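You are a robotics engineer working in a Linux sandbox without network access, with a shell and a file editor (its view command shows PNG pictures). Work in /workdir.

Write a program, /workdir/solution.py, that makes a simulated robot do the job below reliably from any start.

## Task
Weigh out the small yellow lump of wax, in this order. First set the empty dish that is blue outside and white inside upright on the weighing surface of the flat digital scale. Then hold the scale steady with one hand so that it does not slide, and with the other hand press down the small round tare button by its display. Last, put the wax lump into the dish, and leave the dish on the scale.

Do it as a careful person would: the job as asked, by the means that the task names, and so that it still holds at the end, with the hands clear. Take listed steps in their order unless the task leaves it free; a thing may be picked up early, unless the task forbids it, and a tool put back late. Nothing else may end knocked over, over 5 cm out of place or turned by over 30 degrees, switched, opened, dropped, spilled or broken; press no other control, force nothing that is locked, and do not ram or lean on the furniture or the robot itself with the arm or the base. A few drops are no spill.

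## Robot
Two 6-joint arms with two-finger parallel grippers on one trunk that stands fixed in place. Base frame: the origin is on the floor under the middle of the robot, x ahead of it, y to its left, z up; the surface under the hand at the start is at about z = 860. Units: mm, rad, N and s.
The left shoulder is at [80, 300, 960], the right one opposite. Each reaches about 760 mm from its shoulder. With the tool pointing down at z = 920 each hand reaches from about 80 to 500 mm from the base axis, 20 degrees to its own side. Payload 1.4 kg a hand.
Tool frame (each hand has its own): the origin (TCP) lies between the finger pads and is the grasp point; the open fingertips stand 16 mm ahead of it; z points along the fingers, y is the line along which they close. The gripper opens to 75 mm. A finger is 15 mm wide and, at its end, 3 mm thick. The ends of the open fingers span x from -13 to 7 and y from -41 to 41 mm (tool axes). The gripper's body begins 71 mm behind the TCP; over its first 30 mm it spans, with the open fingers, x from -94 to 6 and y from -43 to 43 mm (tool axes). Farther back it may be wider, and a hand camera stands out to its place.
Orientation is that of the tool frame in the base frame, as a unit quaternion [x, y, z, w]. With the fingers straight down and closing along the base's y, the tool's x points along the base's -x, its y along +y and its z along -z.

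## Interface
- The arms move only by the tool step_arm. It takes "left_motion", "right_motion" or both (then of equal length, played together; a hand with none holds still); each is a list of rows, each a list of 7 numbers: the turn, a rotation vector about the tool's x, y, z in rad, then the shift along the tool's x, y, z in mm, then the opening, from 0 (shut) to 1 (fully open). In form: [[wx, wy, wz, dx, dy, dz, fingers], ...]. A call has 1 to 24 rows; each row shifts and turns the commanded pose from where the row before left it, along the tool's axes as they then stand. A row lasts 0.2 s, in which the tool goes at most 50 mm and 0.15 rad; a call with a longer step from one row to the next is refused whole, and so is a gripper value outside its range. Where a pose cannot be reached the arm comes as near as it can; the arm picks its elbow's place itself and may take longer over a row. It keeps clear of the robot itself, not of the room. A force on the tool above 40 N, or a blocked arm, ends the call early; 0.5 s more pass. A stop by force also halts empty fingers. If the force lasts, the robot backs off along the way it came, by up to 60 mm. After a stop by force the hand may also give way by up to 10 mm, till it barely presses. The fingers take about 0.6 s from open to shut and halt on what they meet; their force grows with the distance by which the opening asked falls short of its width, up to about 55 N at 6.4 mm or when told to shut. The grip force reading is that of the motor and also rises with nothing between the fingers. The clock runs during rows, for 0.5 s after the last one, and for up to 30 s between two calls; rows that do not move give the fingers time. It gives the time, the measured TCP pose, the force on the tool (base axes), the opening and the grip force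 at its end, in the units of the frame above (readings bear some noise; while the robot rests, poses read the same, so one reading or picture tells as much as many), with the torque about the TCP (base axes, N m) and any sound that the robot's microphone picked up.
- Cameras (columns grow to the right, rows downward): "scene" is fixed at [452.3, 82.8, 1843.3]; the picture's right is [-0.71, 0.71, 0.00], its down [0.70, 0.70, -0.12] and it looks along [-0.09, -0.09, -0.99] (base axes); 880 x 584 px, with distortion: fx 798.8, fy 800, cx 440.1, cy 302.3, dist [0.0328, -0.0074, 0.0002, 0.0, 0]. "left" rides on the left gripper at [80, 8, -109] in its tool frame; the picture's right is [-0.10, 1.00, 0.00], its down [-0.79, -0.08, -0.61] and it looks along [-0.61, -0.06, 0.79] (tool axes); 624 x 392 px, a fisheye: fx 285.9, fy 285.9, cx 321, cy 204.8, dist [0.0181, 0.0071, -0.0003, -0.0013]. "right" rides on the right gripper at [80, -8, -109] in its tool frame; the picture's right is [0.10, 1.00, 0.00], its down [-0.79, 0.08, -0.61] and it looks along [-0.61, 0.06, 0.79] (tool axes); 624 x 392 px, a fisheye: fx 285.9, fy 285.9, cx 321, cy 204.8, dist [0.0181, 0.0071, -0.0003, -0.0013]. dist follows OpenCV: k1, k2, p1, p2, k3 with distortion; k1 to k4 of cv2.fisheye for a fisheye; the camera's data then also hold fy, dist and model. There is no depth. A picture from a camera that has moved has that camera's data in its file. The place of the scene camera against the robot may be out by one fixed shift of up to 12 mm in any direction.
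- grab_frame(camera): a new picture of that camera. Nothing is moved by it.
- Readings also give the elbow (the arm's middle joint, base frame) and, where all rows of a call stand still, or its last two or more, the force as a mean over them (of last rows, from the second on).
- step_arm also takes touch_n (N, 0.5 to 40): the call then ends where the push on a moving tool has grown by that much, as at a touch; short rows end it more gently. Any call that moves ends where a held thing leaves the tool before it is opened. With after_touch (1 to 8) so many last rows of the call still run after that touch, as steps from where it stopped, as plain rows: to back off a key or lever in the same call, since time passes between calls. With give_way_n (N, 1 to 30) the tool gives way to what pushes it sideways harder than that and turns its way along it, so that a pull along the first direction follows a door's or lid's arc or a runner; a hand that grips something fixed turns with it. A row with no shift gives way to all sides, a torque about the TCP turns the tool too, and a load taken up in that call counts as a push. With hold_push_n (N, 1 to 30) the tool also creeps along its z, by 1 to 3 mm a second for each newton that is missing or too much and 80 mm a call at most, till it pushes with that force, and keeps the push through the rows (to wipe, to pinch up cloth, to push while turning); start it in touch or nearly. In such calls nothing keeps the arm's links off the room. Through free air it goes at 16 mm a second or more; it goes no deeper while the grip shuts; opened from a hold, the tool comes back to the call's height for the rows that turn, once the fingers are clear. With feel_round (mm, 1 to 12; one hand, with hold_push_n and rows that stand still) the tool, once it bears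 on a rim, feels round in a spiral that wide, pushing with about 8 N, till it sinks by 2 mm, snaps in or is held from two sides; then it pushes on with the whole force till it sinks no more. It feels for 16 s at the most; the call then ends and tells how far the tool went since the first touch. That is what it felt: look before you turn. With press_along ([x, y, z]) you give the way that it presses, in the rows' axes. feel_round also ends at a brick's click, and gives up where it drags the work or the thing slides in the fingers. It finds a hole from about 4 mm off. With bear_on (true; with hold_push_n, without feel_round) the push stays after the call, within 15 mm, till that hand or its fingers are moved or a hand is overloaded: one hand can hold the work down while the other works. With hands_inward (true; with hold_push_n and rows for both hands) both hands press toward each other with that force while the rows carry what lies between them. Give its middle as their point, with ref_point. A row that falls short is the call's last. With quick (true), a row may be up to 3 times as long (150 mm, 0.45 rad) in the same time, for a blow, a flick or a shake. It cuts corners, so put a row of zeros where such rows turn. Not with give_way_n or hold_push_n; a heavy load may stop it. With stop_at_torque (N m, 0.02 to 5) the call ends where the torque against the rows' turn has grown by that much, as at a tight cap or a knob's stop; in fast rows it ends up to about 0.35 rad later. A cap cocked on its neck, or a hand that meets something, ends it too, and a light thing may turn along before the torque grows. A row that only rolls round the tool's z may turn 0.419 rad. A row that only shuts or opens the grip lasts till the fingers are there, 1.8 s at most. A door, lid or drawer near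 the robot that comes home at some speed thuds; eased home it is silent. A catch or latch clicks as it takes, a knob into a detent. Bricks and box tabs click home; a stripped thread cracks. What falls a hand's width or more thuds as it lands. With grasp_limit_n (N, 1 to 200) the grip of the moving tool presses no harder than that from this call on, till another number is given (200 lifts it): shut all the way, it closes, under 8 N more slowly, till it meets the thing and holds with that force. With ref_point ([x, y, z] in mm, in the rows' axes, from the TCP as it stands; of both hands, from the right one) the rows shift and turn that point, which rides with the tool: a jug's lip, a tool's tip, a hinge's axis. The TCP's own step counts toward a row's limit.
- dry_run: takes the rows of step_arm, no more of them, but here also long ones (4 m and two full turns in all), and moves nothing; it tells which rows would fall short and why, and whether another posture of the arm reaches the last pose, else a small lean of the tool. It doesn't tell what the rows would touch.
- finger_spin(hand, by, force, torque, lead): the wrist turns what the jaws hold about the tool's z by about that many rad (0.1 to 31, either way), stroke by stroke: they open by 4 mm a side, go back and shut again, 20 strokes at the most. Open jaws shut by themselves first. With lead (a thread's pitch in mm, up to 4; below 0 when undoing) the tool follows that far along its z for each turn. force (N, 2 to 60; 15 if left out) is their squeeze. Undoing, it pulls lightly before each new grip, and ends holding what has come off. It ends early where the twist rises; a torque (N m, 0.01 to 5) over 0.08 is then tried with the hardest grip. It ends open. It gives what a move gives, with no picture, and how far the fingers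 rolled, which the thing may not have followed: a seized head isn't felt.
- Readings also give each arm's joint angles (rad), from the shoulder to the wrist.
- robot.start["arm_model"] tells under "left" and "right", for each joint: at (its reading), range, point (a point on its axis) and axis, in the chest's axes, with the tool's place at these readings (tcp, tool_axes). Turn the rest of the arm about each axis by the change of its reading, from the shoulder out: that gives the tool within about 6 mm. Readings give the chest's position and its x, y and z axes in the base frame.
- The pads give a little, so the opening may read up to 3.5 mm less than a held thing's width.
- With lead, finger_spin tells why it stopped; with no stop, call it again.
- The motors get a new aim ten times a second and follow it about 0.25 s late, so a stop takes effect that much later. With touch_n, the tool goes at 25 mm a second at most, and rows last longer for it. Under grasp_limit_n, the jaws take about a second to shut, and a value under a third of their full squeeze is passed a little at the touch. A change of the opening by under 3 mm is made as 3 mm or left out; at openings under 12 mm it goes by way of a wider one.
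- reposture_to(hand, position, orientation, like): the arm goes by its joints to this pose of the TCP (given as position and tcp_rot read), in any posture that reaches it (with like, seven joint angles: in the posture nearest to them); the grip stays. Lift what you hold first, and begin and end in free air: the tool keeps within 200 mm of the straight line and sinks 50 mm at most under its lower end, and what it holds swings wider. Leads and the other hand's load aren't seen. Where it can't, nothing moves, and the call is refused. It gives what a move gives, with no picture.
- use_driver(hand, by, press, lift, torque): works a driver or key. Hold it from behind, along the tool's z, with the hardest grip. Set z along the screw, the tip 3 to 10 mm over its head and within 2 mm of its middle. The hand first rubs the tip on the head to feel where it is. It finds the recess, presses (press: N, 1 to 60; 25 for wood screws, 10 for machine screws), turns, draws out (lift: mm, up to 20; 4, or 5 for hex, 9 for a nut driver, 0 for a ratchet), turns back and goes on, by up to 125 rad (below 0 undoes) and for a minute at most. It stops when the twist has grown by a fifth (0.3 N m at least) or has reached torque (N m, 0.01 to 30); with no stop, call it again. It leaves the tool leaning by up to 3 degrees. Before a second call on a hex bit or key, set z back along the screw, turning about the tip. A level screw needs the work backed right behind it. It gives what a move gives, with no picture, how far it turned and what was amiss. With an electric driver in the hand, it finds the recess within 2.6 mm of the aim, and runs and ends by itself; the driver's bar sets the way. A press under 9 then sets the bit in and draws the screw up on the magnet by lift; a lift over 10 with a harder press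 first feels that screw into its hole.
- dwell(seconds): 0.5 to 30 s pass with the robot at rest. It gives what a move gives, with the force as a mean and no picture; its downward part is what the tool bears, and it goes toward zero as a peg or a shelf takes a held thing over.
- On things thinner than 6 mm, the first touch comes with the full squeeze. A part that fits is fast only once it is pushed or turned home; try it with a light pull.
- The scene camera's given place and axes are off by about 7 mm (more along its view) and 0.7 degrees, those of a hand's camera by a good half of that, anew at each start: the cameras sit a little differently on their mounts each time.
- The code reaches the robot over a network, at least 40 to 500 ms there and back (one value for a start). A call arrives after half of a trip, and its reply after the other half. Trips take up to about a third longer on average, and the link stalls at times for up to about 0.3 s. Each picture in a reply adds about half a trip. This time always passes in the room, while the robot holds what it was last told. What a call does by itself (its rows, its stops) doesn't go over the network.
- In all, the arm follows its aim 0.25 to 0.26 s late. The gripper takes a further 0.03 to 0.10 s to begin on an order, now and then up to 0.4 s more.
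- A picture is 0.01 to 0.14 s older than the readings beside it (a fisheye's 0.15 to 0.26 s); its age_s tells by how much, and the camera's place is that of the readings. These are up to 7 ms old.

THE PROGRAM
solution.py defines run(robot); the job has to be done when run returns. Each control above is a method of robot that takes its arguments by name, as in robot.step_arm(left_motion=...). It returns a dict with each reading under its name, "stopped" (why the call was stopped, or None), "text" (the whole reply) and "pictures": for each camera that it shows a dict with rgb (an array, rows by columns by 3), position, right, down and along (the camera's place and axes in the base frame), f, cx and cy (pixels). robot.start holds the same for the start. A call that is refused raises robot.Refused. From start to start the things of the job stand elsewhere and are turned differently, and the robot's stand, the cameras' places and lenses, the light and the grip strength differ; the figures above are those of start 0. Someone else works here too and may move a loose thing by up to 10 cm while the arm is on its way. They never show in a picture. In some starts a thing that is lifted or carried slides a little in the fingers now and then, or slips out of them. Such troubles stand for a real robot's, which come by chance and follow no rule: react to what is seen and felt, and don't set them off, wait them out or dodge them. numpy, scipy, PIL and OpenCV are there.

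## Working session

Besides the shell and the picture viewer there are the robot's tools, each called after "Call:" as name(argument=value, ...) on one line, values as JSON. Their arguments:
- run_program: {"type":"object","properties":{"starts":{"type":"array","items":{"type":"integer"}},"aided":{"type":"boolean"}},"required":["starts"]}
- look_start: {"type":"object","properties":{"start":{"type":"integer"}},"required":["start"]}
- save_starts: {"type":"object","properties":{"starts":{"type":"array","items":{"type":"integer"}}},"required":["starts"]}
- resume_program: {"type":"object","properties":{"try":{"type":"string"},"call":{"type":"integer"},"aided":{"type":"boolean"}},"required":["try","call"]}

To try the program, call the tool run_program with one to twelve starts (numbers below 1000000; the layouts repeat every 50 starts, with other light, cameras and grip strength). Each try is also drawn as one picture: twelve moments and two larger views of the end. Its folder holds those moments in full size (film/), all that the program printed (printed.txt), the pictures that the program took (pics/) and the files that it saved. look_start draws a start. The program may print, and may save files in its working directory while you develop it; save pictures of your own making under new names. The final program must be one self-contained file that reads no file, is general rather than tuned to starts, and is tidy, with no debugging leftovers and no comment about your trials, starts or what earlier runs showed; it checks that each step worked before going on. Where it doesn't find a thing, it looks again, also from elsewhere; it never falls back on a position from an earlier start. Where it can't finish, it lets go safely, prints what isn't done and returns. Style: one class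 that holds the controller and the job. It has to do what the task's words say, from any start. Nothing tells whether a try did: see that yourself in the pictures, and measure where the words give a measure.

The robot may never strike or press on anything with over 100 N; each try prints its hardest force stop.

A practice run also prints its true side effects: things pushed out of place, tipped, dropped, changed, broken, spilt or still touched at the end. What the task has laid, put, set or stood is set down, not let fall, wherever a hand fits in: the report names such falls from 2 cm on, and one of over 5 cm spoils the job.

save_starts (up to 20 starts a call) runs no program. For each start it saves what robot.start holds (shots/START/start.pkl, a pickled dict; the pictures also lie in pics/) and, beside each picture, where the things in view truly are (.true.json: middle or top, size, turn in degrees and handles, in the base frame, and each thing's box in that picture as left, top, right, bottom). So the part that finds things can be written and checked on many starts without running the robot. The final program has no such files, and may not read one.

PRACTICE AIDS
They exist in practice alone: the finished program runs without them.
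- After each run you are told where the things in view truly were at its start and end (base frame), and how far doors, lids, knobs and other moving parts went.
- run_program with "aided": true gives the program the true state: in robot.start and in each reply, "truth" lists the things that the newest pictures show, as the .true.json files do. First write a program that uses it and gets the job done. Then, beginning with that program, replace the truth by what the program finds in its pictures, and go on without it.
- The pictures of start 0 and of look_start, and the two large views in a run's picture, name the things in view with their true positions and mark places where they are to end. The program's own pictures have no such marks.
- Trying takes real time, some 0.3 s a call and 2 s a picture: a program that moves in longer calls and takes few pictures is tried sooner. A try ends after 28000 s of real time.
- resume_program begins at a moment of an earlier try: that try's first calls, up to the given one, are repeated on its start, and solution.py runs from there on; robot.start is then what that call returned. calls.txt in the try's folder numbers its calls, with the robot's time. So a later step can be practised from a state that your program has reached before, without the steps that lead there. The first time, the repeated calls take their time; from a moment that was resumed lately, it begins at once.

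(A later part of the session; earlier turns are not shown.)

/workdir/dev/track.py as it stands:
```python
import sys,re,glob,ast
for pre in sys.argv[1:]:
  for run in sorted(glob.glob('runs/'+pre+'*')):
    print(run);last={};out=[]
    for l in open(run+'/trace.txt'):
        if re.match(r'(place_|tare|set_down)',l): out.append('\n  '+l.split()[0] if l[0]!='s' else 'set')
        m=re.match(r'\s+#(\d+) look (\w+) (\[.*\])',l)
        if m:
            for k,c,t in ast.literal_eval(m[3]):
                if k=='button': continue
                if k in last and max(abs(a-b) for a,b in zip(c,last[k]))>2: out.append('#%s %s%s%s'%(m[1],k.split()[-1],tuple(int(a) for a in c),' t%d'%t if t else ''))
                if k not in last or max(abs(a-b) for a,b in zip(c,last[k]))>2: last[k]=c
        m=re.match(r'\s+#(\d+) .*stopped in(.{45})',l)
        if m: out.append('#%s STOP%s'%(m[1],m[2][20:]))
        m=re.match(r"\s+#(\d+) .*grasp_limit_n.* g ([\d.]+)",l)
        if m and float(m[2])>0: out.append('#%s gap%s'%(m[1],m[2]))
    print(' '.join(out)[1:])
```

```bash
cd /workdir; cat dev/job.py
```

```text
# ---------------------------------------------------------------- the robot

class Weigher:
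    """Moves both arms and does the job. A step that goes wrong raises RuntimeError and is tried anew."""

    def __init__(self, robot):
        self.robot = robot
        self.reading = robot.start
        self.arms = {hand: read_arm(robot.start, hand) for hand in HANDS}
        self.opening = dict.fromkeys(HANDS, 1.0)
        self.lag = {hand: np.zeros(6) for hand in HANDS}
        self.softness = dict.fromkeys(HANDS, 0.0)
        self.shift = dict.fromkeys(HANDS)
        self.load = dict.fromkeys(HANDS)
        self.scale = self.dish = self.wax = self.display = None
        self.mishaps = []
        self.pressed = False
        self.press_force = 5
        self.leeway = 22.0
        for hand in HANDS:
            self.hand_view(hand, robot.start["pictures"][hand])

    # Readings and moves

    def pose(self, hand):
        return (np.array(self.reading[f"{hand}_position"], float),
                Rotation.from_quat(self.reading[f"{hand}_tcp_rot"]).as_matrix())

    def joints(self, hand):
        return np.array(self.reading[f"{hand}_joint angles"])[self.arms[hand].used]

    def gap(self, hand):
        return self.reading[f"{hand}_finger_gap"]

    def fingertip(self, hand):
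        tcp, axes = self.pose(hand)
        return tcp + axes @ FINGERTIP[0]

    def reach(self, hand, place):
        return apart(place, self.arms[hand].pivots[0])

    def sag(self, hand, place):
        """How much lower than read the fingertips truly are at a place, judged by their touch on the scale."""
        return self.softness[hand] * self.reach(hand, place) ** 2

    def play(self, hand, rows, **settings):
        """Play the rows; gives False if they were cut short because a held thing settled in the fingers."""
        rows = [[*map(float, row), self.opening[hand]] for row in rows]
        for first in range(0, len(rows), 24):
            self.reading = self.robot.step_arm(**{f"{hand}_motion": rows[first:first + 24]}, **settings)
            stop = self.reading["stopped"]
            if stop and "held thing" in stop and self.gap(hand) > 1:
                return False
            if stop:
                raise RuntimeError(f"the {hand} hand was stopped ({stop})")
        return True

    def grip(self, hand, gap, **settings):
        self.opening[hand] = min(gap / 75, 1.0)
        self.play(hand, np.zeros((4, 6)), **settings)

    def trail(self, hand, change, tcp):
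        """Note how the joints trail their command after turning by that much; the shoulder does so more far out."""
        most = BACKLASH * [1, self.reach(hand, tcp) / 500, 1, 1, 1, 1]
        self.lag[hand] = np.clip(self.lag[hand] + 6 * change, -most, most)
        return self.lag[hand]

    def way(self, hand, tcp, axes, shares):
        """Poses along the straight line to a pose, with the tool turning as its joints can turn it."""
        arm = self.arms[hand]
        here, turned = self.pose(hand)
        first, last = inverse(arm, np.array([here, tcp]), np.array([turned, axes]), lever=40.0)[0]
        return here + np.outer(shares, tcp - here), forward(arm, first + np.outer(shares, last - first))[1]

    def rows_to(self, hand, tcp, axes, pace):
        """Rows for a straight, eased move, kept within the arm's reach and led by the joints' backlash."""
        arm = self.arms[hand]
        here, turned = self.pose(hand)
        _, frames = self.way(hand, tcp, axes, np.linspace(0, 1, 9))
        twist = length(turn_of(frames[:-1].transpose(0, 2, 1) @ frames[1:])).sum()
        count = int(max(length(tcp - here) / pace, twist / 0.1) * 1.4) + 2
        line, frames = self.way(hand, tcp, axes, (1 - np.cos(np.linspace(0, np.pi, count + 1))) / 2)
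        joints, _ = inverse(arm, line, frames, lever=40.0)
        if length(forward(arm, joints)[0] - line).max() > 12:
            raise RuntimeError(f"the way leads out of the {hand} arm's reach")
        lag = self.lag[hand]
        leads = [self.trail(hand, change, place) - lag for change, place in zip(np.diff(joints, axis=0), line[1:])]
        places, frames = forward(arm, joints[1:] + leads)[:2]
        back = np.concatenate([[turned], frames[:-1]]).transpose(0, 2, 1)
        turns = turn_of(back @ frames)
        shifts = (back @ np.diff(places, axis=0, prepend=[here])[..., None])[..., 0]
        turns *= 0.14 / np.maximum(length(turns), 0.14)[:, None]
        shifts *= 48 / np.maximum(length(shifts), 48)[:, None]
        return np.vstack([np.c_[turns, shifts], np.zeros(6)])

    def move(self, hand, tcp, axes=None, within=12.0, pace=30.0):
        """Go to a pose, and make up for the soft joints until the readings are near it."""
        axes = self.pose(hand)[1] if axes is None else axes
        for _ in range(4):
            self.play(hand, self.rows_to(hand, tcp, axes, pace))
            here = self.pose(hand)[0]
            if apart(here, tcp) < within and abs(here[2] - tcp[2]) < max(within, 6):
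                return
        if length(here - tcp) > within + 12:
            raise RuntimeError(f"the {hand} hand does not get to its place")

    def rise(self, hand, height, within=6.0):
        self.move(hand, self.pose(hand)[0] + height * UP, within=within, pace=15.0)

    def bear_down(self, hand, force, expected, way=-UP, **settings):
        """Sink onto what lies about the expected distance along the way, and push on it."""
        (start, axes), joints = self.pose(hand), self.joints(hand)
        rows, along = np.zeros((10 + int(expected / 3), 6)), [float(part) for part in way @ axes]
        for _ in range(2):
            if self.play(hand, rows, hold_push_n=force, press_along=along, **settings):
                break
        self.trail(hand, self.joints(hand) - joints, start)
        if (self.pose(hand)[0] - start) @ way > expected + 22:
            raise RuntimeError(f"the {hand} hand found nothing under it")

    def park(self, hand):
        """Lift the hand clear and take it to its side of the table, out of the scene camera's way."""
        tcp, axes = self.pose(hand)
        side = np.array([300.0, 520.0 * HANDS[hand], TABLE_Z + 105])
        if apart(tcp, side) > 30:
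            if tcp[2] < TABLE_Z + 85:
                self.move(hand, tcp + (TABLE_Z + 95 - tcp[2]) * (UP + axes[:, 2] / axes[2, 2]) / 2)
            self.move(hand, side, tool_axes(40 * HANDS[hand], 12, 0, 0))

    # Choosing postures

    def heading(self, hand, spot):
        x, y, _ = spot - self.arms[hand].pivots[0]
        return np.degrees(np.arctan2(y, x))

    def room(self, balls, radii):
        """Free space round each ball: to the table, and to the scale and the dish."""
        z = balls[..., 2]
        things = np.full(z.shape, np.inf)
        if self.scale:
            things = np.hypot(beyond_scale(self.scale, balls), np.maximum(z - TABLE_Z - SCALE_HEIGHT, 0))
        if self.dish:
            over = np.maximum(z - self.dish.at[2], 0)
            things = np.minimum(things, np.hypot(np.maximum(apart(balls, self.dish.at) - DISH_RADIUS, 0), over))
        return z - TABLE_Z - radii, things - radii

    def postures(self, hand, tcp, axes, gap=0.0, cost=0.0, free_fingers=False):
        """Rate poses: within reach with some to spare, upright, with a steep view and room for the hand."""
        arm = self.arms[hand]
        joints, miss = inverse(arm, tcp, axes)
        _, spare = inverse(arm, tcp + 15 * UP + 8 * unit((tcp - arm.pivots[0]) * [1, 1, 0]), axes)
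        balls, radii = arm_balls(arm, joints, gap)
        table, things = self.room(balls, radii)
        fingers = 2 * len(FINGER_BALLS)
        room = np.c_[table[:, fingers:], things[:, 0 if free_fingers else fingers:]].min(1)
        sight = np.degrees(np.arccos(np.clip(axes[:, 2] @ unit(BODY_BALLS[-1, :3] - FINGERTIP[0]), -1, 1)))
        cost = (cost + 20 * miss + 4 * spare + 4 * np.abs(joints - self.joints(hand))[:, 4:].sum(1)
                + np.maximum(np.degrees(slant(axes)) - 15, 0) + 0.6 * np.maximum(sight - 30, 0)
                + 3 * np.maximum(22 - room, 0) + np.minimum(room, 0) ** 2)
        for place, turned in self.mishaps:  # What keeps failing in one posture is tried in another.
            cost += 10 * (apart(tcp, place) < 120) * np.maximum(0.8 - length(turn_of(axes @ turned.T)), 0)
        return [SimpleNamespace(tcp=tcp[i], axes=axes[i], balls=balls[i], radii=radii, cost=cost[i])
                for i in np.argsort(cost)]

    def rim_posture(self, hand, rim, slack=(0,)):
        """One finger inside the dish's near wall and one outside; the dish may stand nearer by the slack."""
        swing, tilt, nearer = options(range(-30, 31, 10), np.arange(WALL_SLOPE, 59, 2), slack)
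        heading = self.heading(hand, rim) + swing
        ahead = turn(np.outer(np.radians(heading), UP))[:, :, 0]
        axes = tool_axes(heading, tilt, 0, 90 * HANDS[hand])
        tcp = rim - ahead * (DISH_RADIUS + nearer[:, None]) - axes @ RIM_GRIP
        return self.postures(hand, tcp, axes, 42, 0.3 * nearer + 0.1 * abs(swing))[0]

    def pinch_posture(self, hand, ground, gap, in_dish=False):
        """Both fingertips on the ground, on either side of a place. Tilted ahead, less of the pads comes low."""
        swing, tilt = options(range(-120, 121, 10), range(0 if in_dish else -24, 47, 3))
        axes = tool_axes(self.heading(hand, ground) + swing, tilt, 0, 0)
        tcp = ground - (axes @ PINCH) * [1, 1, 0] - np.outer((axes[:, 2] @ FINGERTIP.T).min(1), UP)
        return self.postures(hand, tcp, axes, gap, 0.3 * np.maximum(tilt, 0), free_fingers=not in_dish)[0]

    def poke_postures(self, hand, spot, short=0.0):
        """The shut fingers' lowest edge on a place, or pointing at it from so far short of it."""
        tilt, lean, roll = options(range(10, 46, 5), range(-30, 31, 10), range(-90, 91, 30))
        axes = tool_axes(self.heading(hand, spot), tilt, lean, roll)
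        return self.postures(hand, spot - lowest_edge(axes) - short * axes[:, :, 2], axes)

    def two_hand_postures(self, holder, presser):
        """Postures for holding the scale and pressing its button that keep the hands well apart."""
        holds = self.poke_postures(holder, spot_on(self.scale, HOLD))[:120]
        presses = self.poke_postures(presser, spot_on(self.scale, BUTTON))[:120]
        others = np.array([[press.balls + rise * UP for rise in (0, 30, 60)] for press in presses])
        pairs = []
        for hold in holds:
            between = length(others[..., None, :] - hold.balls) - hold.radii - hold.radii[:, None]
            crowding = 4 * np.maximum(40 - between.min((1, 2, 3)), 0)
            costs = 0.7 * hold.cost + crowding + [press.cost for press in presses]
            pairs.append((costs.min(), hold, presses[costs.argmin()]))
        return min(pairs, key=lambda pair: pair[0])[1:]

    # Looking

    def hand_view(self, hand, picture):
        view = make_view(picture)
        tcp, axes = self.pose(hand)
        if self.shift[hand] is None and self.gap(hand) > 35:
            self.shift[hand] = camera_shift(view, tcp, axes, self.gap(hand))
        if self.shift[hand] is not None:
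            view.at += axes @ self.shift[hand]
        hide_fingers(view, tcp, axes, self.gap(hand))
        view.tip = self.fingertip(hand)
        return view

    def look(self, camera):
        picture = self.robot.grab_frame(camera=camera)["pictures"][camera]
        view = self.hand_view(camera, picture) if camera in HANDS else make_view(picture)
        for hand in HANDS.keys() - {camera}:
            balls, radii = arm_balls(self.arms[hand], self.joints(hand)[None], self.gap(hand))
            for ball, radius in zip(balls[0], radii):
                if (ball - view.at) @ view.axes[:, 2] > 0:
                    size = radius * view.focal[0] / max(length(ball - view.at), radius)
                    cv2.circle(view.free, tuple(int(p) for p in project(view, ball)), int(size), 0, -1)
        return view

    def peek(self, x, y):
        """Point the nearer hand at a place from well above it, for a picture."""
        hand = "left" if y > 0 else "right"
        posture = self.poke_postures(hand, np.array([x, y, TABLE_Z + 20]), short=140.0)[0]
        self.grip(hand, 75)
        self.move(hand, posture.tcp, posture.axes)
        view = self.look(hand)
        self.park(hand)
        return view

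    def views(self):
        """The scene camera's view, then the hands' views: first of the scale's parts, then of all the table."""
        yield self.look("scene")
        lookouts, parts = list(LOOKOUTS), [PAN, DISPLAY]
        while lookouts:
            yield self.peek(*(spot_on(self.scale, parts.pop(0))[:2] if self.scale and parts else lookouts.pop(0)))

    def see_wax(self, view):
        wax = find_wax(view, TABLE_Z + 20, self.scale.at if self.scale else np.array([550.0, -100.0, TABLE_Z]), 420)
        if wax:
            wax.in_dish = self.dish and apart(at_height(view, wax.at, self.dish.at[2]), self.dish.at) < DISH_RADIUS - 4
            wax.ground = (self.dish.at[2] - DISH_DEPTH if wax.in_dish
                          else support(view, self.scale, wax.at, WAX_HEIGHT / 2))
            wax.at = at_height(view, wax.at, wax.ground + WAX_HEIGHT / 2)
        return wax

    def survey(self, *wanted):
        """Find everything afresh, looking from more places until the wanted things have been seen."""
        self.scale = self.dish = self.wax = self.display = None
        for view in self.views():
            scale = find(view, SCALE, self.scale)
            if scale:
                self.scale, self.display = settled(view, SCALE, scale), text_width(view, scale) or self.display
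            dish = find(view, DISH, self.dish, self.scale)
            if dish:
                self.dish = settled(view, DISH, dish, self.scale)
            self.wax = self.see_wax(view) or self.wax
            missing = [name for name in wanted if getattr(self, name) is None]
            if not missing:
                return
        raise RuntimeError(f"cannot see the {' or the '.join(missing)}")

    def locate(self, view, kind, guess):
        thing = find(view, kind, guess, self.scale if kind is DISH else None)
        if thing is None or apart(thing.at, guess.at) > 140:
            raise RuntimeError(f"the hand cannot see the {'scale' if kind is SCALE else 'dish'}")
        return thing

    def locate_wax(self, view, guess, z):
        wax = find_wax(view, z, guess.at, 160) or find_wax(view, z, guess.at, 30, whole=False)
        if wax is None:
            raise RuntimeError("the hand cannot see the wax")
        return wax

    def locate_scale_with_dish(self, view, guess):
        scale = self.locate(view, SCALE, guess)
        expected = spot_on(scale, (self.dish.at - self.scale.at) @ turn(self.scale.yaw * UP))
        dish = find(view, DISH, SimpleNamespace(at=expected, yaw=0.0), scale)
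        clear = dish and dish.share > 0.75 and apart(dish.at, expected) < 130
        if (clear and not on_pan(dish, scale, within=46.0)) or apart(scale.at, self.scale.at) > 55:
            raise RuntimeError("the scale or the dish was moved")
        return scale

    def close_in(self, hand, thing, plan, locate):
        """Hover over a thing and look, then again from lower down; gives the posture for where it is."""
        def hover(height):
            back = posture.axes[:, 2] / posture.axes[2, 2]
            self.move(hand, posture.tcp + height * back, posture.axes, within=8.0)
            found = locate(self.look(hand), thing)
            return found, found.at - thing.at

        posture = plan(thing)
        for _ in range(3):
            thing, change = hover(70)
            steady = length(change[:2]) < 35
            if steady:  # Then the change is the scene camera's error, which all things share.
                for known in filter(None, (self.scale, self.dish, self.wax)):
                    known.at = known.at + change * [1, 1, 0]
            before, posture = posture, plan(thing)
            if steady and length(turn_of(posture.axes.T @ before.axes)) < 0.6:
                thing, change = hover(30)
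                posture.tcp = posture.tcp + change
                if length(change[:2]) < 25:
                    return thing, posture
                break
        raise RuntimeError("a thing was moved as the hand came near")

    # Handling

    def take(self, hand, name, force, widths):
        self.grip(hand, 0, grasp_limit_n=force)
        if not widths[0] < self.gap(hand) < widths[1]:
            self.grip(hand, self.gap(hand) + 20)
            raise RuntimeError(f"the {hand} hand missed the {name}")
        tcp, axes = self.pose(hand)
        self.load[hand] = SimpleNamespace(name=name, thinnest=widths[0], tcp=tcp, axes=axes)

    def holds(self, hand):
        return self.load[hand] and self.gap(hand) > self.load[hand].thinnest

    def carry(self, hand, tcp, axes=None, within=8.0):
        """Go in short stages, which keeps a low load at its height, and make sure that it is still there."""
        here, turned = self.pose(hand)
        shares = np.linspace(0, 1, int(apart(here, tcp) / 70) + 2)[1:]
        for share, place, frame in zip(shares, *self.way(hand, tcp, turned if axes is None else axes, shares)):
            self.move(hand, place, frame, within if share == 1 else 8.0, pace=16.0)
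            if not self.holds(hand):
                raise RuntimeError(f"the {self.load[hand].name} slipped out of the {hand} hand")

    def set_down(self, hand, drop):
        self.bear_down(hand, 1, drop)
        self.grip(hand, self.gap(hand) + 15)
        self.load[hand] = None

    def withdraw(self):
        """Put back whatever is still held, and take both hands away."""
        for hand in sorted(HANDS, key=lambda hand: -self.pose(hand)[0][2]):
            if self.holds(hand):
                self.grip(hand, 0)
            if self.holds(hand):
                origin = self.load[hand]
                self.carry(hand, np.r_[origin.tcp[:2], self.pose(hand)[0][2]], origin.axes)
                self.carry(hand, origin.tcp + 15 * UP)
                self.set_down(hand, 15)
            self.load[hand] = None
            self.park(hand)

    def let_go(self):
        """Lower whatever could not be put back straight down, and release it there."""
        for hand in filter(self.holds, HANDS):
            with suppress(RuntimeError, self.robot.Refused):
                self.set_down(hand, self.pose(hand)[0][2] - TABLE_Z)
                self.park(hand)

    # The job

    def take_dish(self, hand):
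        """Slide the fingers over the dish's wall till the outer one meets the ground, check, and shut them."""
        self.grip(hand, 42)
        dish, posture = self.close_in(hand, self.dish, lambda dish: self.rim_posture(hand, dish.at),
                                      lambda view, dish: self.locate(view, DISH, dish))
        along = posture.axes[:, 2]
        self.move(hand, posture.tcp - 22 * along, posture.axes, within=3.0)
        self.bear_down(hand, 1, 26, way=along)
        rim = self.locate(self.look(hand), DISH, dish).at - DISH_RADIUS * unit(along * [1, 1, 0])
        tcp, axes = self.pose(hand)
        if np.abs((rim - tcp) @ axes - RIM_GRIP).max() > 16:
            raise RuntimeError("the dish's wall is not between the fingers")
        self.take(hand, "dish", 12, (1, 20))

    def place_dish(self):
        def onto_pan(hand, scale):
            return self.rim_posture(hand, spot_on(scale, PAN) + DISH_HEIGHT * UP, slack=(0, 8, 16))

        hand = min(HANDS, key=lambda hand: self.rim_posture(hand, self.dish.at).cost + onto_pan(hand, self.scale).cost)
        self.take_dish(hand)

        (tcp, axes), scale = self.pose(hand), self.scale
        dip = DISH_RADIUS * max(slant(axes) - slant(onto_pan(hand, scale).axes), 0)
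        tcp = tcp + (TABLE_Z + SCALE_HEIGHT + DISH_HEIGHT + 20 + dip - self.dish.at[2]) * UP
        self.carry(hand, tcp, within=4.0)
        for _ in range(4):
            posture = onto_pan(hand, scale)
            self.carry(hand, np.r_[posture.tcp[:2], tcp[2]], posture.axes)
            before, scale = scale, self.locate(self.look(hand), SCALE, scale)
            if apart(scale.at, before.at) < 8:
                self.leeway = min(self.leeway + 6, 38)
                return self.set_down(hand, 20 + dip)
        raise RuntimeError("the dish does not come over the weighing surface")

    def poke(self, hand, axes, point, scale, force, **settings):
        """Push the shut fingers on a point of the scale; gives the scale as this hand saw it."""
        def plan(scale):
            return SimpleNamespace(tcp=spot_on(scale, point) - lowest_edge(axes), axes=axes)

        self.grip(hand, 0, grasp_limit_n=25)
        scale, _ = self.close_in(hand, scale, plan, self.locate_scale_with_dish)
        self.move(hand, plan(scale).tcp + 12 * UP, axes, within=2.5, pace=10.0)
        self.bear_down(hand, force, 12, **settings)
        tcp, axes = self.pose(hand)
        sag = np.clip(tip_height(tcp, axes) - TABLE_Z - SCALE_HEIGHT, -6, 13)
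        self.softness[hand] = sag / max(self.reach(hand, tcp), 400) ** 2
        return scale

    def tare(self):
        holder, presser = HANDS if spot_on(self.scale, HOLD)[1] > spot_on(self.scale, BUTTON)[1] else reversed(HANDS)
        hold, press = self.two_hand_postures(holder, presser)
        scale = self.poke(holder, hold.axes, HOLD, self.scale, 6, bear_on=True)
        scale.at[2] = self.scale.at[2]
        self.poke(presser, press.axes, BUTTON, scale, self.press_force)
        self.pressed = True
        self.press_force = min(self.press_force + 2, 11)
        self.rise(presser, 30)
        self.robot.dwell(seconds=1.0)

    def take_wax(self, hand):
        """Set the fingertips down round the lump, check from there that it lies between the pads, and pinch it."""
        ground = self.wax.ground + self.sag(hand, self.wax.at)
        self.grip(hand, 40)
        wax, posture = self.close_in(hand, self.wax,
                                     lambda wax: self.pinch_posture(hand, np.r_[wax.at[:2], ground], 40),
                                     lambda view, wax: self.locate_wax(view, wax, ground + WAX_HEIGHT / 2))
        over = posture.tcp + 16 * UP
        for allowed in (2.5, 2.5, 3.0, 3.5, 4.0):
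            self.move(hand, over, posture.axes, within=2.5, pace=10.0)
            over = self.pose(hand)[0]
            self.bear_down(hand, 1, 16)
            self.grip(hand, 27)
            tcp, axes = self.pose(hand)
            wax = find_wax(self.look(hand), tip_height(tcp, axes), wax.at, 160) or wax
            off = (wax.at - tcp - axes @ PINCH) * [1, 1, 0]
            if abs(np.cross(off, axes[:, 1])[2]) < allowed and abs(off @ axes[:, 1]) < 5:
                self.take(hand, "wax", 8, (5, 24))
                self.carry(hand, tcp + 12 * UP)
                return self.grip(hand, 0)
            if length(off) > 30:
                break
            over = np.r_[(over + off)[:2], tcp[2] + 14]
            self.grip(hand, 40)
            self.rise(hand, 14)
        raise RuntimeError("the wax is not between the fingers")

    def place_wax(self):
        def into_dish(hand):
            return self.pinch_posture(hand, self.dish.at - DISH_DEPTH * UP, 20, in_dish=True)

        hand = min(HANDS, key=lambda hand: self.pinch_posture(hand, self.wax.at, 40).cost + into_dish(hand).cost)
        self.take_wax(hand)

        origin = self.load[hand]
        sinks = self.sag(hand, self.dish.at) - (tip_height(origin.tcp, origin.axes) - self.wax.ground)
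        tcp = origin.tcp + (TABLE_Z + SCALE_HEIGHT + 18 - self.wax.ground) * UP
        self.carry(hand, tcp, within=4.0)
        posture = into_dish(hand)
        way = (posture.tcp - tcp) * [1, 1, 0]
        tcp = tcp + unit(way) * max(length(way) - 85, 0) + max(sinks, 0) * UP
        self.carry(hand, tcp, posture.axes)
        self.carry(hand, tcp + DISH_HEIGHT * UP, posture.axes, within=6.0)
        dish, over = self.dish, np.r_[posture.tcp[:2], tcp[2] + DISH_HEIGHT]
        for _ in range(4):
            self.carry(hand, over, posture.axes, within=6.0)
            view = self.look(hand)
            before, dish = dish, self.locate(view, DISH, dish)
            scale = find(view, SCALE, self.scale)
            if scale and not on_pan(dish, scale, within=46.0):
                raise RuntimeError("the dish was moved")
            posture.tcp = posture.tcp + dish.at - before.at
            if apart(dish.at, before.at) < 10:
                self.carry(hand, posture.tcp + 13 * UP, posture.axes, within=4.0)
                return self.set_down(hand, 13)
            over = posture.tcp + (DISH_DEPTH + 16) * UP
        raise RuntimeError("the wax does not come over the dish")

    def steps_done(self):
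        """How many of the steps hold, as the cameras show it now."""
        self.survey("scale", "dish", *(("display", "wax") if self.pressed else ()))
        filled = self.pressed and self.wax.in_dish
        if not on_pan(self.dish, self.scale, within=48.0 if filled else 38.0 if self.pressed else self.leeway):
            self.pressed = filled
            return 0
        if filled:
            return 3
        return 2 if self.pressed and self.display < ZERO_WIDTH[1] else 1

    def run(self):
        done, troubles = 0, 0
        for rounds_left in reversed(range(22)):
            try:
                self.withdraw()
                for hand in HANDS:
                    if self.shift[hand] is None:
                        self.peek(560, 250 * HANDS[hand])
                done = self.steps_done()
                if done == len(STEPS) or troubles > 9 or not rounds_left:
                    break
                (self.place_dish, self.tare, self.place_wax)[done]()
            except (RuntimeError, self.robot.Refused) as trouble:
                print(f"Trouble: {trouble}.")
                self.mishaps += map(self.pose, HANDS)
                troubles += 1
                if troubles > 12:
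                    break
        self.let_go()
        print("Not done: " + "; ".join(STEPS[done:]) + "." if STEPS[done:] else "The wax is weighed out.")


def run(robot):
    Weigher(robot).run()
```

```bash
cd /workdir; cat dev/tr.sh; python3 dev/track.py 043_start245 2>&1 | head -120
```

```text
#!/bin/bash
grep -v '    move\|fit SC\|tip in\|has_dish\|text_w\|rim_post\|pinch_post\|camera_sh\|fit DISH.*share=0\.[0-5]' runs/$1*/trace.txt | sed 's/, (. scale.*//; s/the commanded pose.*//; s/^ *//' | cut -c1-150
runs/043_start245
  place_dish #15 gap12.1 #21 dish(680, 20, 914) t15 set #27 dish(689, 17, 893) 
  tare 
  place_wax #63 lump(566, -269, 865) #71 gap15.2 #80 STOP the held thing left the  #83 lump(672, -30, 883) 
  place_wax #93 dish(709, 31, 893) 
  place_wax 
  place_wax 
  place_wax 
  place_wax 
  place_wax 
  place_wax 
  place_wax 
  place_wax
```

```bash
cd /workdir; ls runs | tail -20; ls runs/043_start245 | head; cat dev/tail.py; cat dev/track.py
```

```text
040_start48
040_start49
041_start145
041_start31
041_start34
041_start45
041_start58
041_start95
042_start145
042_start195
042_start45
042_start81
042_start84
042_start95
043_start245
043_start295
043_start63
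043_start73
043_start84
043_start95
calls.txt
film
film.png
log.pkl
pics
printed.txt
solution.py
trace.txt


# ======== development wrapper ========
import pickle as _pickle, time as _time, traceback as _tb
_LOG = []
_F = open('trace.txt', 'w')
np.set_printoptions(precision=1, suppress=True, linewidth=220)
def _w(*a):
    print(*a, file=_F); _F.flush()
class _Spy:
    def __init__(s, robot):
        s.r = robot; s.start = robot.start; s.Refused = robot.Refused; s.n = 0; s.last = robot.start
        if 'left' not in robot.start['pictures']:
            r = robot.step_arm(left_motion=[[0] * 6 + [1]] * 4, right_motion=[[0] * 6 + [1]] * 4)
            s.start = s.last = {**robot.start, **r, 'pictures': {h: robot.grab_frame(camera=h)['pictures'][h] for h in HANDS}}
    def step_arm(s, **kw):
        s.n += 1
        r = s.last = s.r.step_arm(**kw)
        h = 'left' if 'left_motion' in kw else 'right'
        extra = [l for l in r['text'].split('\n') if l.split(':')[0] not in r or 'sound' in l]
        _w('      #%d t%.1f' % (s.n, r['time_s']), h[0], len(kw[h + '_motion']), {k: v for k, v in kw.items() if 'motion' not in k and k != 'press_along'} or '',
           np.array(r[h + '_position']), 'F', np.array(r[h + '_force']), 'g', r[h + '_finger_gap'], r[h + '_finger_force'], r['stopped'] or '', extra or '')
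        _LOG.append(('step', s.n, kw, {k: v for k, v in r.items() if k != 'pictures'}))
        return r
    def grab_frame(s, camera):
        s.n += 1
        r = s.r.grab_frame(camera=camera)
        T = {t['name']: t for t in r.get('truth', [])}
        _w('      #%d look' % s.n, camera, [(k[-6:], T[k].get('centre'), T[k].get('tilt', T[k].get('now'))) for k in ('weighing dish', 'wax lump', 'pigment scale', 'pigment scale tare button') if k in T] or '')
        _LOG.append(('look', s.n, camera, {k: v for k, v in s.last.items() if k not in ('pictures', 'arm_model')}, r.get('truth')))
        return r
    def dwell(s, **k):
        s.n += 1; return s.r.dwell(**k)
    def __getattr__(s, k): return getattr(s.r, k)
def _short(v):
    if isinstance(v, SimpleNamespace):
        if hasattr(v, 'rgb'): return 'view'
        if hasattr(v, 'edges'): return 'SCALE' if v is SCALE else 'DISH'
        return '<' + ' '.join(f'{k}={_short(x)}' for k, x in vars(v).items() if k in ('at', 'yaw', 'mark', 'share', 'tcp', 'cost', 'axes', 'in_dish')) + '>'
    if isinstance(v, np.ndarray) and v.shape == (3, 3):
        return 'R(slant %.0f hd %.0f x%s)' % (np.degrees(np.arccos(min(1, -v[2, 2]))), np.degrees(np.arctan2(v[1, 2], v[0, 2])), v[:, 0])
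    if isinstance(v, (float, np.floating)): return '%.2f' % v
    if isinstance(v, (tuple, list)): return '(' + ','.join(map(_short, v)) + ')'
    return '' if callable(v) else str(v)
def _wrap(owner, name, pre=False):
    f = owner[name] if isinstance(owner, dict) else getattr(owner, name)
    def g(*a, **k):
        shown = [x for x in a if not isinstance(x, Weigher)]
        if pre: _w(('    ' if name == 'move' else '') + name, *map(_short, shown), k or '')
        out = f(*a, **k)
        if not pre: _w('  ' + name, _short(shown[1]) if name == 'fit' else '', '->', _short(out))
        if name in ('fit', 'find_wax'): _draw(name, a, out)
        return out
    if isinstance(owner, dict): owner[name] = g
    else: setattr(owner, name, g)
def _draw(name, a, out):
    v = a[0]
    if out is None: return
    if name == 'fit':
        uv = out.pixels(a[1].edges((v.at - out.at) @ turn(out.yaw * UP)).points)
        if v.tip is not None: _w('      tip in thing', (v.tip - out.at) @ turn(out.yaw * UP))
    else: uv = project(v, out.at[None])
    _LOG.append(('fit', _SPY[0].n, uv, getattr(out, 'share', 1)))
_SPY = []
for _n in ('fit', 'find_wax', 'text_width', 'camera_shift', 'has_dish_colours'): _wrap(globals(), _n)
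for _n in ('rim_posture', 'pinch_posture', 'two_hand_postures'): _wrap(Weigher, _n)
for _n in ('move', 'place_dish', 'tare', 'place_wax', 'survey', 'withdraw', 'set_down', 'bear_down'): _wrap(Weigher, _n, True)
def run(robot):
    _SPY.append(_Spy(robot))
    try:
        Weigher(_SPY[0]).run()
    except Exception:
        print(_tb.format_exc()[-900:])
    _pickle.dump(_LOG, open('log.pkl', 'wb'))
import sys,re,glob,ast
for pre in sys.argv[1:]:
  for run in sorted(glob.glob('runs/'+pre+'*')):
    print(run);last={};out=[]
    for l in open(run+'/trace.txt'):
        if re.match(r'(place_|tare|set_down)',l): out.append('\n  '+l.split()[0] if l[0]!='s' else 'set')
        m=re.match(r'\s+#(\d+) look (\w+) (\[.*\])',l)
        if m:
            for k,c,t in ast.literal_eval(m[3]):
                if k=='button': continue
                if k in last and max(abs(a-b) for a,b in zip(c,last[k]))>2: out.append('#%s %s%s%s'%(m[1],k.split()[-1],tuple(int(a) for a in c),' t%d'%t if t else ''))
                if k not in last or max(abs(a-b) for a,b in zip(c,last[k]))>2: last[k]=c
        m=re.match(r'\s+#(\d+) .*stopped in(.{45})',l)
        if m: out.append('#%s STOP%s'%(m[1],m[2][20:]))
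        m=re.match(r"\s+#(\d+) .*grasp_limit_n.* g ([\d.]+)",l)
        if m and float(m[2])>0: out.append('#%s gap%s'%(m[1],m[2]))
    print(' '.join(out)[1:])
```

```bash
cd /workdir; awk '/#58 /,/#100 /' runs/043_start245/trace.txt | grep -v 'fit SC\|tip in\|has_dish\|text_w\|rim_post\|camera_sh\|fit DISH.*share=0\.[0-5]' | cut -c1-260 | head -120
```

```text
      #58 t149.8 r 4  [ 562.  -255.2  919.2] F [-5.2 -0.6 -1.1] g 40.0 0.0  
      #59 look right [('g dish', [689.0, 17.0, 893.0], 0), ('x lump', [559.0, -272.0, 865.0], 0), (' scale', [667.0, -2.0, 869.0], 0), ('button', [619.0, -92.0, 879.0], -0.0)]
  find_wax  -> <at=[ 564.9 -268.8  874.5] yaw=0.00>
    move right [ 564.3 -267.3  901.2] R(slant 12 hd -66 x[ 0.4 -0.9  0.2]) {'within': 2.5, 'pace': 10.0}
      #60 t151.8 r 6  [ 564.3 -267.5  896.7] F [0.8 1.2 1.6] g 40.0 0.1  
bear_down right 1 16 
      #61 t155.4 r 15 {'hold_push_n': 1} [ 564.7 -268.2  878.7] F [5.7 1.5 5.4] g 39.8 0.2  
      #62 t157.2 r 4  [ 566.  -267.9  878.1] F [-0.7  0.5  0.9] g 26.8 0.1  
      #63 look right [('g dish', [689.0, 17.0, 893.0], 0), ('x lump', [566.0, -269.0, 865.0], 0), (' scale', [667.0, -2.0, 869.0], 0), ('button', [619.0, -92.0, 879.0], -0.0)]
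  find_wax  -> <at=[ 567.3 -265.7  862.4] yaw=0.00>
      #64 t158.9 r 4  [ 561.2 -269.9  878.5] F [-0.8 -0.3  2.5] g 39.6 0.1  
    move right [ 561.2 -269.9  892.5] {'within': 6.0, 'pace': 15.0}
      #65 t160.3 r 4  [ 565.8 -268.5  894.9] F [-4.  -1.4 -1.3] g 39.8 0.1  
    move right [ 564.9 -263.7  892.1] R(slant 12 hd -66 x[ 0.4 -0.9  0.2]) {'within': 2.5, 'pace': 10.0}
      #66 t161.6 r 3  [ 562.7 -263.3  884.2] F [-4.8 -1.1 -0.7] g 39.8 0.0  
      #67 t163.0 r 4  [ 564.  -265.2  891.9] F [ 0.3  0.  -1.4] g 39.8 0.1  
bear_down right 1 16 
      #68 t166.6 r 15 {'hold_push_n': 1} [ 565.6 -264.7  879.3] F [9.5 2.3 3.6] g 39.8 0.0  
      #69 t168.2 r 4  [ 567.2 -264.1  879.1] F [2.8 0.8 0.4] g 26.6 0.1  
      #70 look right [('g dish', [689.0, 17.0, 893.0], 0), ('x lump', [566.0, -269.0, 865.0], 0), (' scale', [667.0, -2.0, 869.0], 0), ('button', [619.0, -92.0, 879.0], -0.0)]
  find_wax  -> <at=[ 567.5 -264.8  863.4] yaw=0.00>
      #71 t170.5 r 4 {'grasp_limit_n': 8} [ 567.7 -263.9  878.7] F [ 2.   0.3 -0.2] g 15.2 7.5  
    move right [ 567.2 -264.1  891.1] R(slant 13 hd -60 x[ 0.4 -0.9  0.2]) 8.00 {'pace': 16.0}
      #72 t171.9 r 4  [ 566.  -265.1  890.5] F [ 0.5  0.6 -0.1] g 15.2 7.6  
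      #73 t173.3 r 4  [ 566.  -265.1  890.5] F [-0.2  0.1 -0.7] g 15.2 7.6  
    move right [ 567.7 -263.9  914.7] R(slant 12 hd -62 x[ 0.4 -0.9  0.2]) 4.00 {'pace': 16.0}
      #74 t174.9 r 5  [ 566.9 -264.3  910.9] F [-6.  -2.7 -0.2] g 15.2 7.8  
  pinch_posture  -> <tcp=[686.8  22.8 900.3] axes=R(slant 45 hd 27 x[-0.6 -0.3 -0.7]) cost=745.83>
    move right [ 588.7 -212.2  915.8] R(slant 16 hd -15 x[ 0.  -1.   0.1]) 8.00 {'pace': 16.0}
      #75 t177.5 r 9  [ 592.3 -213.6  916. ] F [-0.1  0.3 -0.3] g 15.2 7.4  
    move right [ 610.5 -160.   920.7] R(slant 25 hd 8 x[-0.3 -0.9 -0.2]) 8.00 {'pace': 16.0}
      #76 t179.9 r 9  [ 609.3 -160.1  914. ] F [ 3.6  2.  -0.2] g 15.2 7.9  
    move right [ 632.3 -107.9  925.6] R(slant 36 hd 19 x[-0.5 -0.7 -0.5]) 8.00 {'pace': 16.0}
      #77 t182.4 r 9  [ 633.2 -107.3  924.9] F [3.6 0.4 1.2] g 15.2 7.4  
    move right [654.2 -55.7 930.6] R(slant 47 hd 27 x[-0.6 -0.3 -0.7]) 8.00 {'pace': 16.0}
      #78 t184.8 r 9  [651.9 -54.5 936.2] F [-3.6 -0.7 -0.4] g 15.2 7.4  
    move right [654.2 -55.7 960.6] R(slant 49 hd 27 x[-0.6 -0.3 -0.8]) 6.00 {'pace': 16.0}
      #79 t186.4 r 5  [654.1 -57.8 964. ] F [-5.  -1.9 -3.2] g 15.2 7.9  
    move right [670.4 -17.5 962.3] R(slant 57 hd 27 x[-0.5 -0.3 -0.8]) 8.00 {'pace': 16.0}
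      #80 t188.1 r 6  [667.7 -23.7 958. ] F [-0.6 -0.3 -0.9] g 0.0 12.2 stopped in row 5 (right hand): the held thing left the tool; the commanded pose is now the measured one 
withdraw 
    move right [ 300. -520.  965.] R(slant 12 hd -40 x[-0.7  0.6 -0.2]) 
      #81 t193.5 r 24  [ 330.4 -470.1  970.3] F [-3.6  2.6 -1.9] g 0.0 11.5  
      #82 t195.5 r 7  [ 295.8 -516.7  969.6] F [-2.7  3.4 -1.4] g 0.0 11.9  
survey scale dish display wax 
      #83 look scene [('g dish', [689.0, 17.0, 893.0], 0), ('x lump', [672.0, -30.0, 883.0], 0), (' scale', [667.0, -2.0, 869.0], 0), ('button', [619.0, -92.0, 879.0], -0.0)]
  fit DISH -> <at=[691.6  29.  906.6] yaw=0.00 mark=0.89 share=0.97>
  find_wax  -> <at=[674.9 -19.8 880. ] yaw=0.00>
place_wax 
  pinch_posture  -> <tcp=[668.  -16.1 897.8] axes=R(slant 45 hd -27 x[-0.6  0.3 -0.7]) cost=808.07>
  pinch_posture  -> <tcp=[684.6  32.  900.3] axes=R(slant 45 hd -23 x[-0.6  0.3 -0.7]) cost=435.30>
  pinch_posture  -> <tcp=[668.5 -23.7 897.8] axes=R(slant 45 hd 35 x[-0.6 -0.4 -0.7]) cost=412.29>
  pinch_posture  -> <tcp=[684.8  25.6 900.3] axes=R(slant 45 hd 28 x[-0.6 -0.3 -0.7]) cost=740.21>
      #84 t202.0 r 4  [ 295.9 -516.9  969.9] F [-2.3  2.6 -2.6] g 40.0 0.1  
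  pinch_posture  -> <tcp=[668.5 -23.7 909.8] axes=R(slant 45 hd 35 x[-0.6 -0.4 -0.7]) cost=440.12>
    move right [610.8 -63.4 979.8] R(slant 45 hd 35 x[-0.6 -0.4 -0.7]) {'within': 8.0}
      #85 t207.6 r 24  [600.1 -79.4 980. ] F [-11.2  -3.9  -4.6] g 40.0 0.1  
      #86 t209.0 r 4  [610.9 -64.1 982. ] F [-6.9 -3.1 -2.5] g 40.0 0.2  
      #87 look right [('g dish', [689.0, 17.0, 893.0], 0), ('x lump', [672.0, -30.0, 883.0], 0), (' scale', [667.0, -2.0, 869.0], 0), ('button', [619.0, -92.0, 879.0], -0.0)]
  find_wax  -> <at=[674.2 -19.7 899.9] yaw=0.00>
  pinch_posture  -> <tcp=[668.1 -23.9 909.8] axes=R(slant 45 hd 35 x[-0.6 -0.4 -0.7]) cost=435.52>
    move right [643.4 -40.9 939.8] R(slant 45 hd 35 x[-0.6 -0.4 -0.7]) {'within': 8.0}
      #88 t211.0 r 5  [643.  -40.1 938.7] F [-0.1 -0.1  0.5] g 40.0 0.0  
      #89 look right [('g dish', [689.0, 17.0, 893.0], 0), ('x lump', [672.0, -30.0, 883.0], 0), (' scale', [667.0, -2.0, 869.0], 0), ('button', [619.0, -92.0, 879.0], -0.0)]
  find_wax  -> <at=[667.2 -27.9 899.9] yaw=0.00>
    move right [661.1 -32.1 925.8] R(slant 45 hd 35 x[-0.6 -0.4 -0.7]) {'within': 2.5, 'pace': 10.0}
      #90 t213.1 r 6  [661.  -31.7 929.8] F [-10.1  -3.8  -1.1] g 40.0 0.1  
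bear_down right 1 16 
      #91 t216.6 r 15 {'hold_push_n': 1} [668.5 -27.6 908.4] F [4.4 1.1 2.5] g 40.0 0.1  
      #92 t218.6 r 4  [667.7 -28.1 908.2] F [ 0.1 -1.2  1.3] g 27.9 0.1  
      #93 look right [('g dish', [709.0, 31.0, 893.0], 0), ('x lump', [672.0, -30.0, 883.0], 0), (' scale', [667.0, -2.0, 869.0], 0), ('button', [619.0, -92.0, 879.0], -0.0)]
  find_wax  -> <at=[660.1 -34.1 894.4] yaw=0.00>
      #94 t220.3 r 4  [665.6 -28.5 908.1] F [-1.6 -0.9  1.9] g 39.8 0.0  
    move right [665.6 -28.5 922.1] {'within': 6.0, 'pace': 15.0}
      #95 t221.8 r 4  [662.4 -30.6 919.4] F [3.9 1.9 1.3] g 39.8 0.0  
    move right [646.4 -42.2 922.2] R(slant 45 hd 35 x[-0.6 -0.4 -0.7]) {'within': 2.5, 'pace': 10.0}
      #96 t223.5 r 5  [648.2 -40.2 927.9] F [ 0.   0.9 -0.8] g 39.8 0.1  
      #97 t224.7 r 3  [644.9 -42.4 917.1] F [-8.  -2.8 -1.1] g 39.8 0.0  
bear_down right 1 16 
      #98 t228.2 r 15 {'hold_push_n': 1} [646.2 -42.7 907.1] F [7.  3.1 3.4] g 39.8 0.2  
      #99 t230.2 r 4  [646.5 -42.  907.2] F [-1.9 -1.5  0.6] g 27.9 0.5  
      #100 look right [('g dish', [709.0, 31.0, 893.0], 0), ('x lump', [672.0, -30.0, 883.0], 0), (' scale', [667.0, -2.0, 869.0], 0), ('button', [619.0, -92.0, 879.0], -0.0)]
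```

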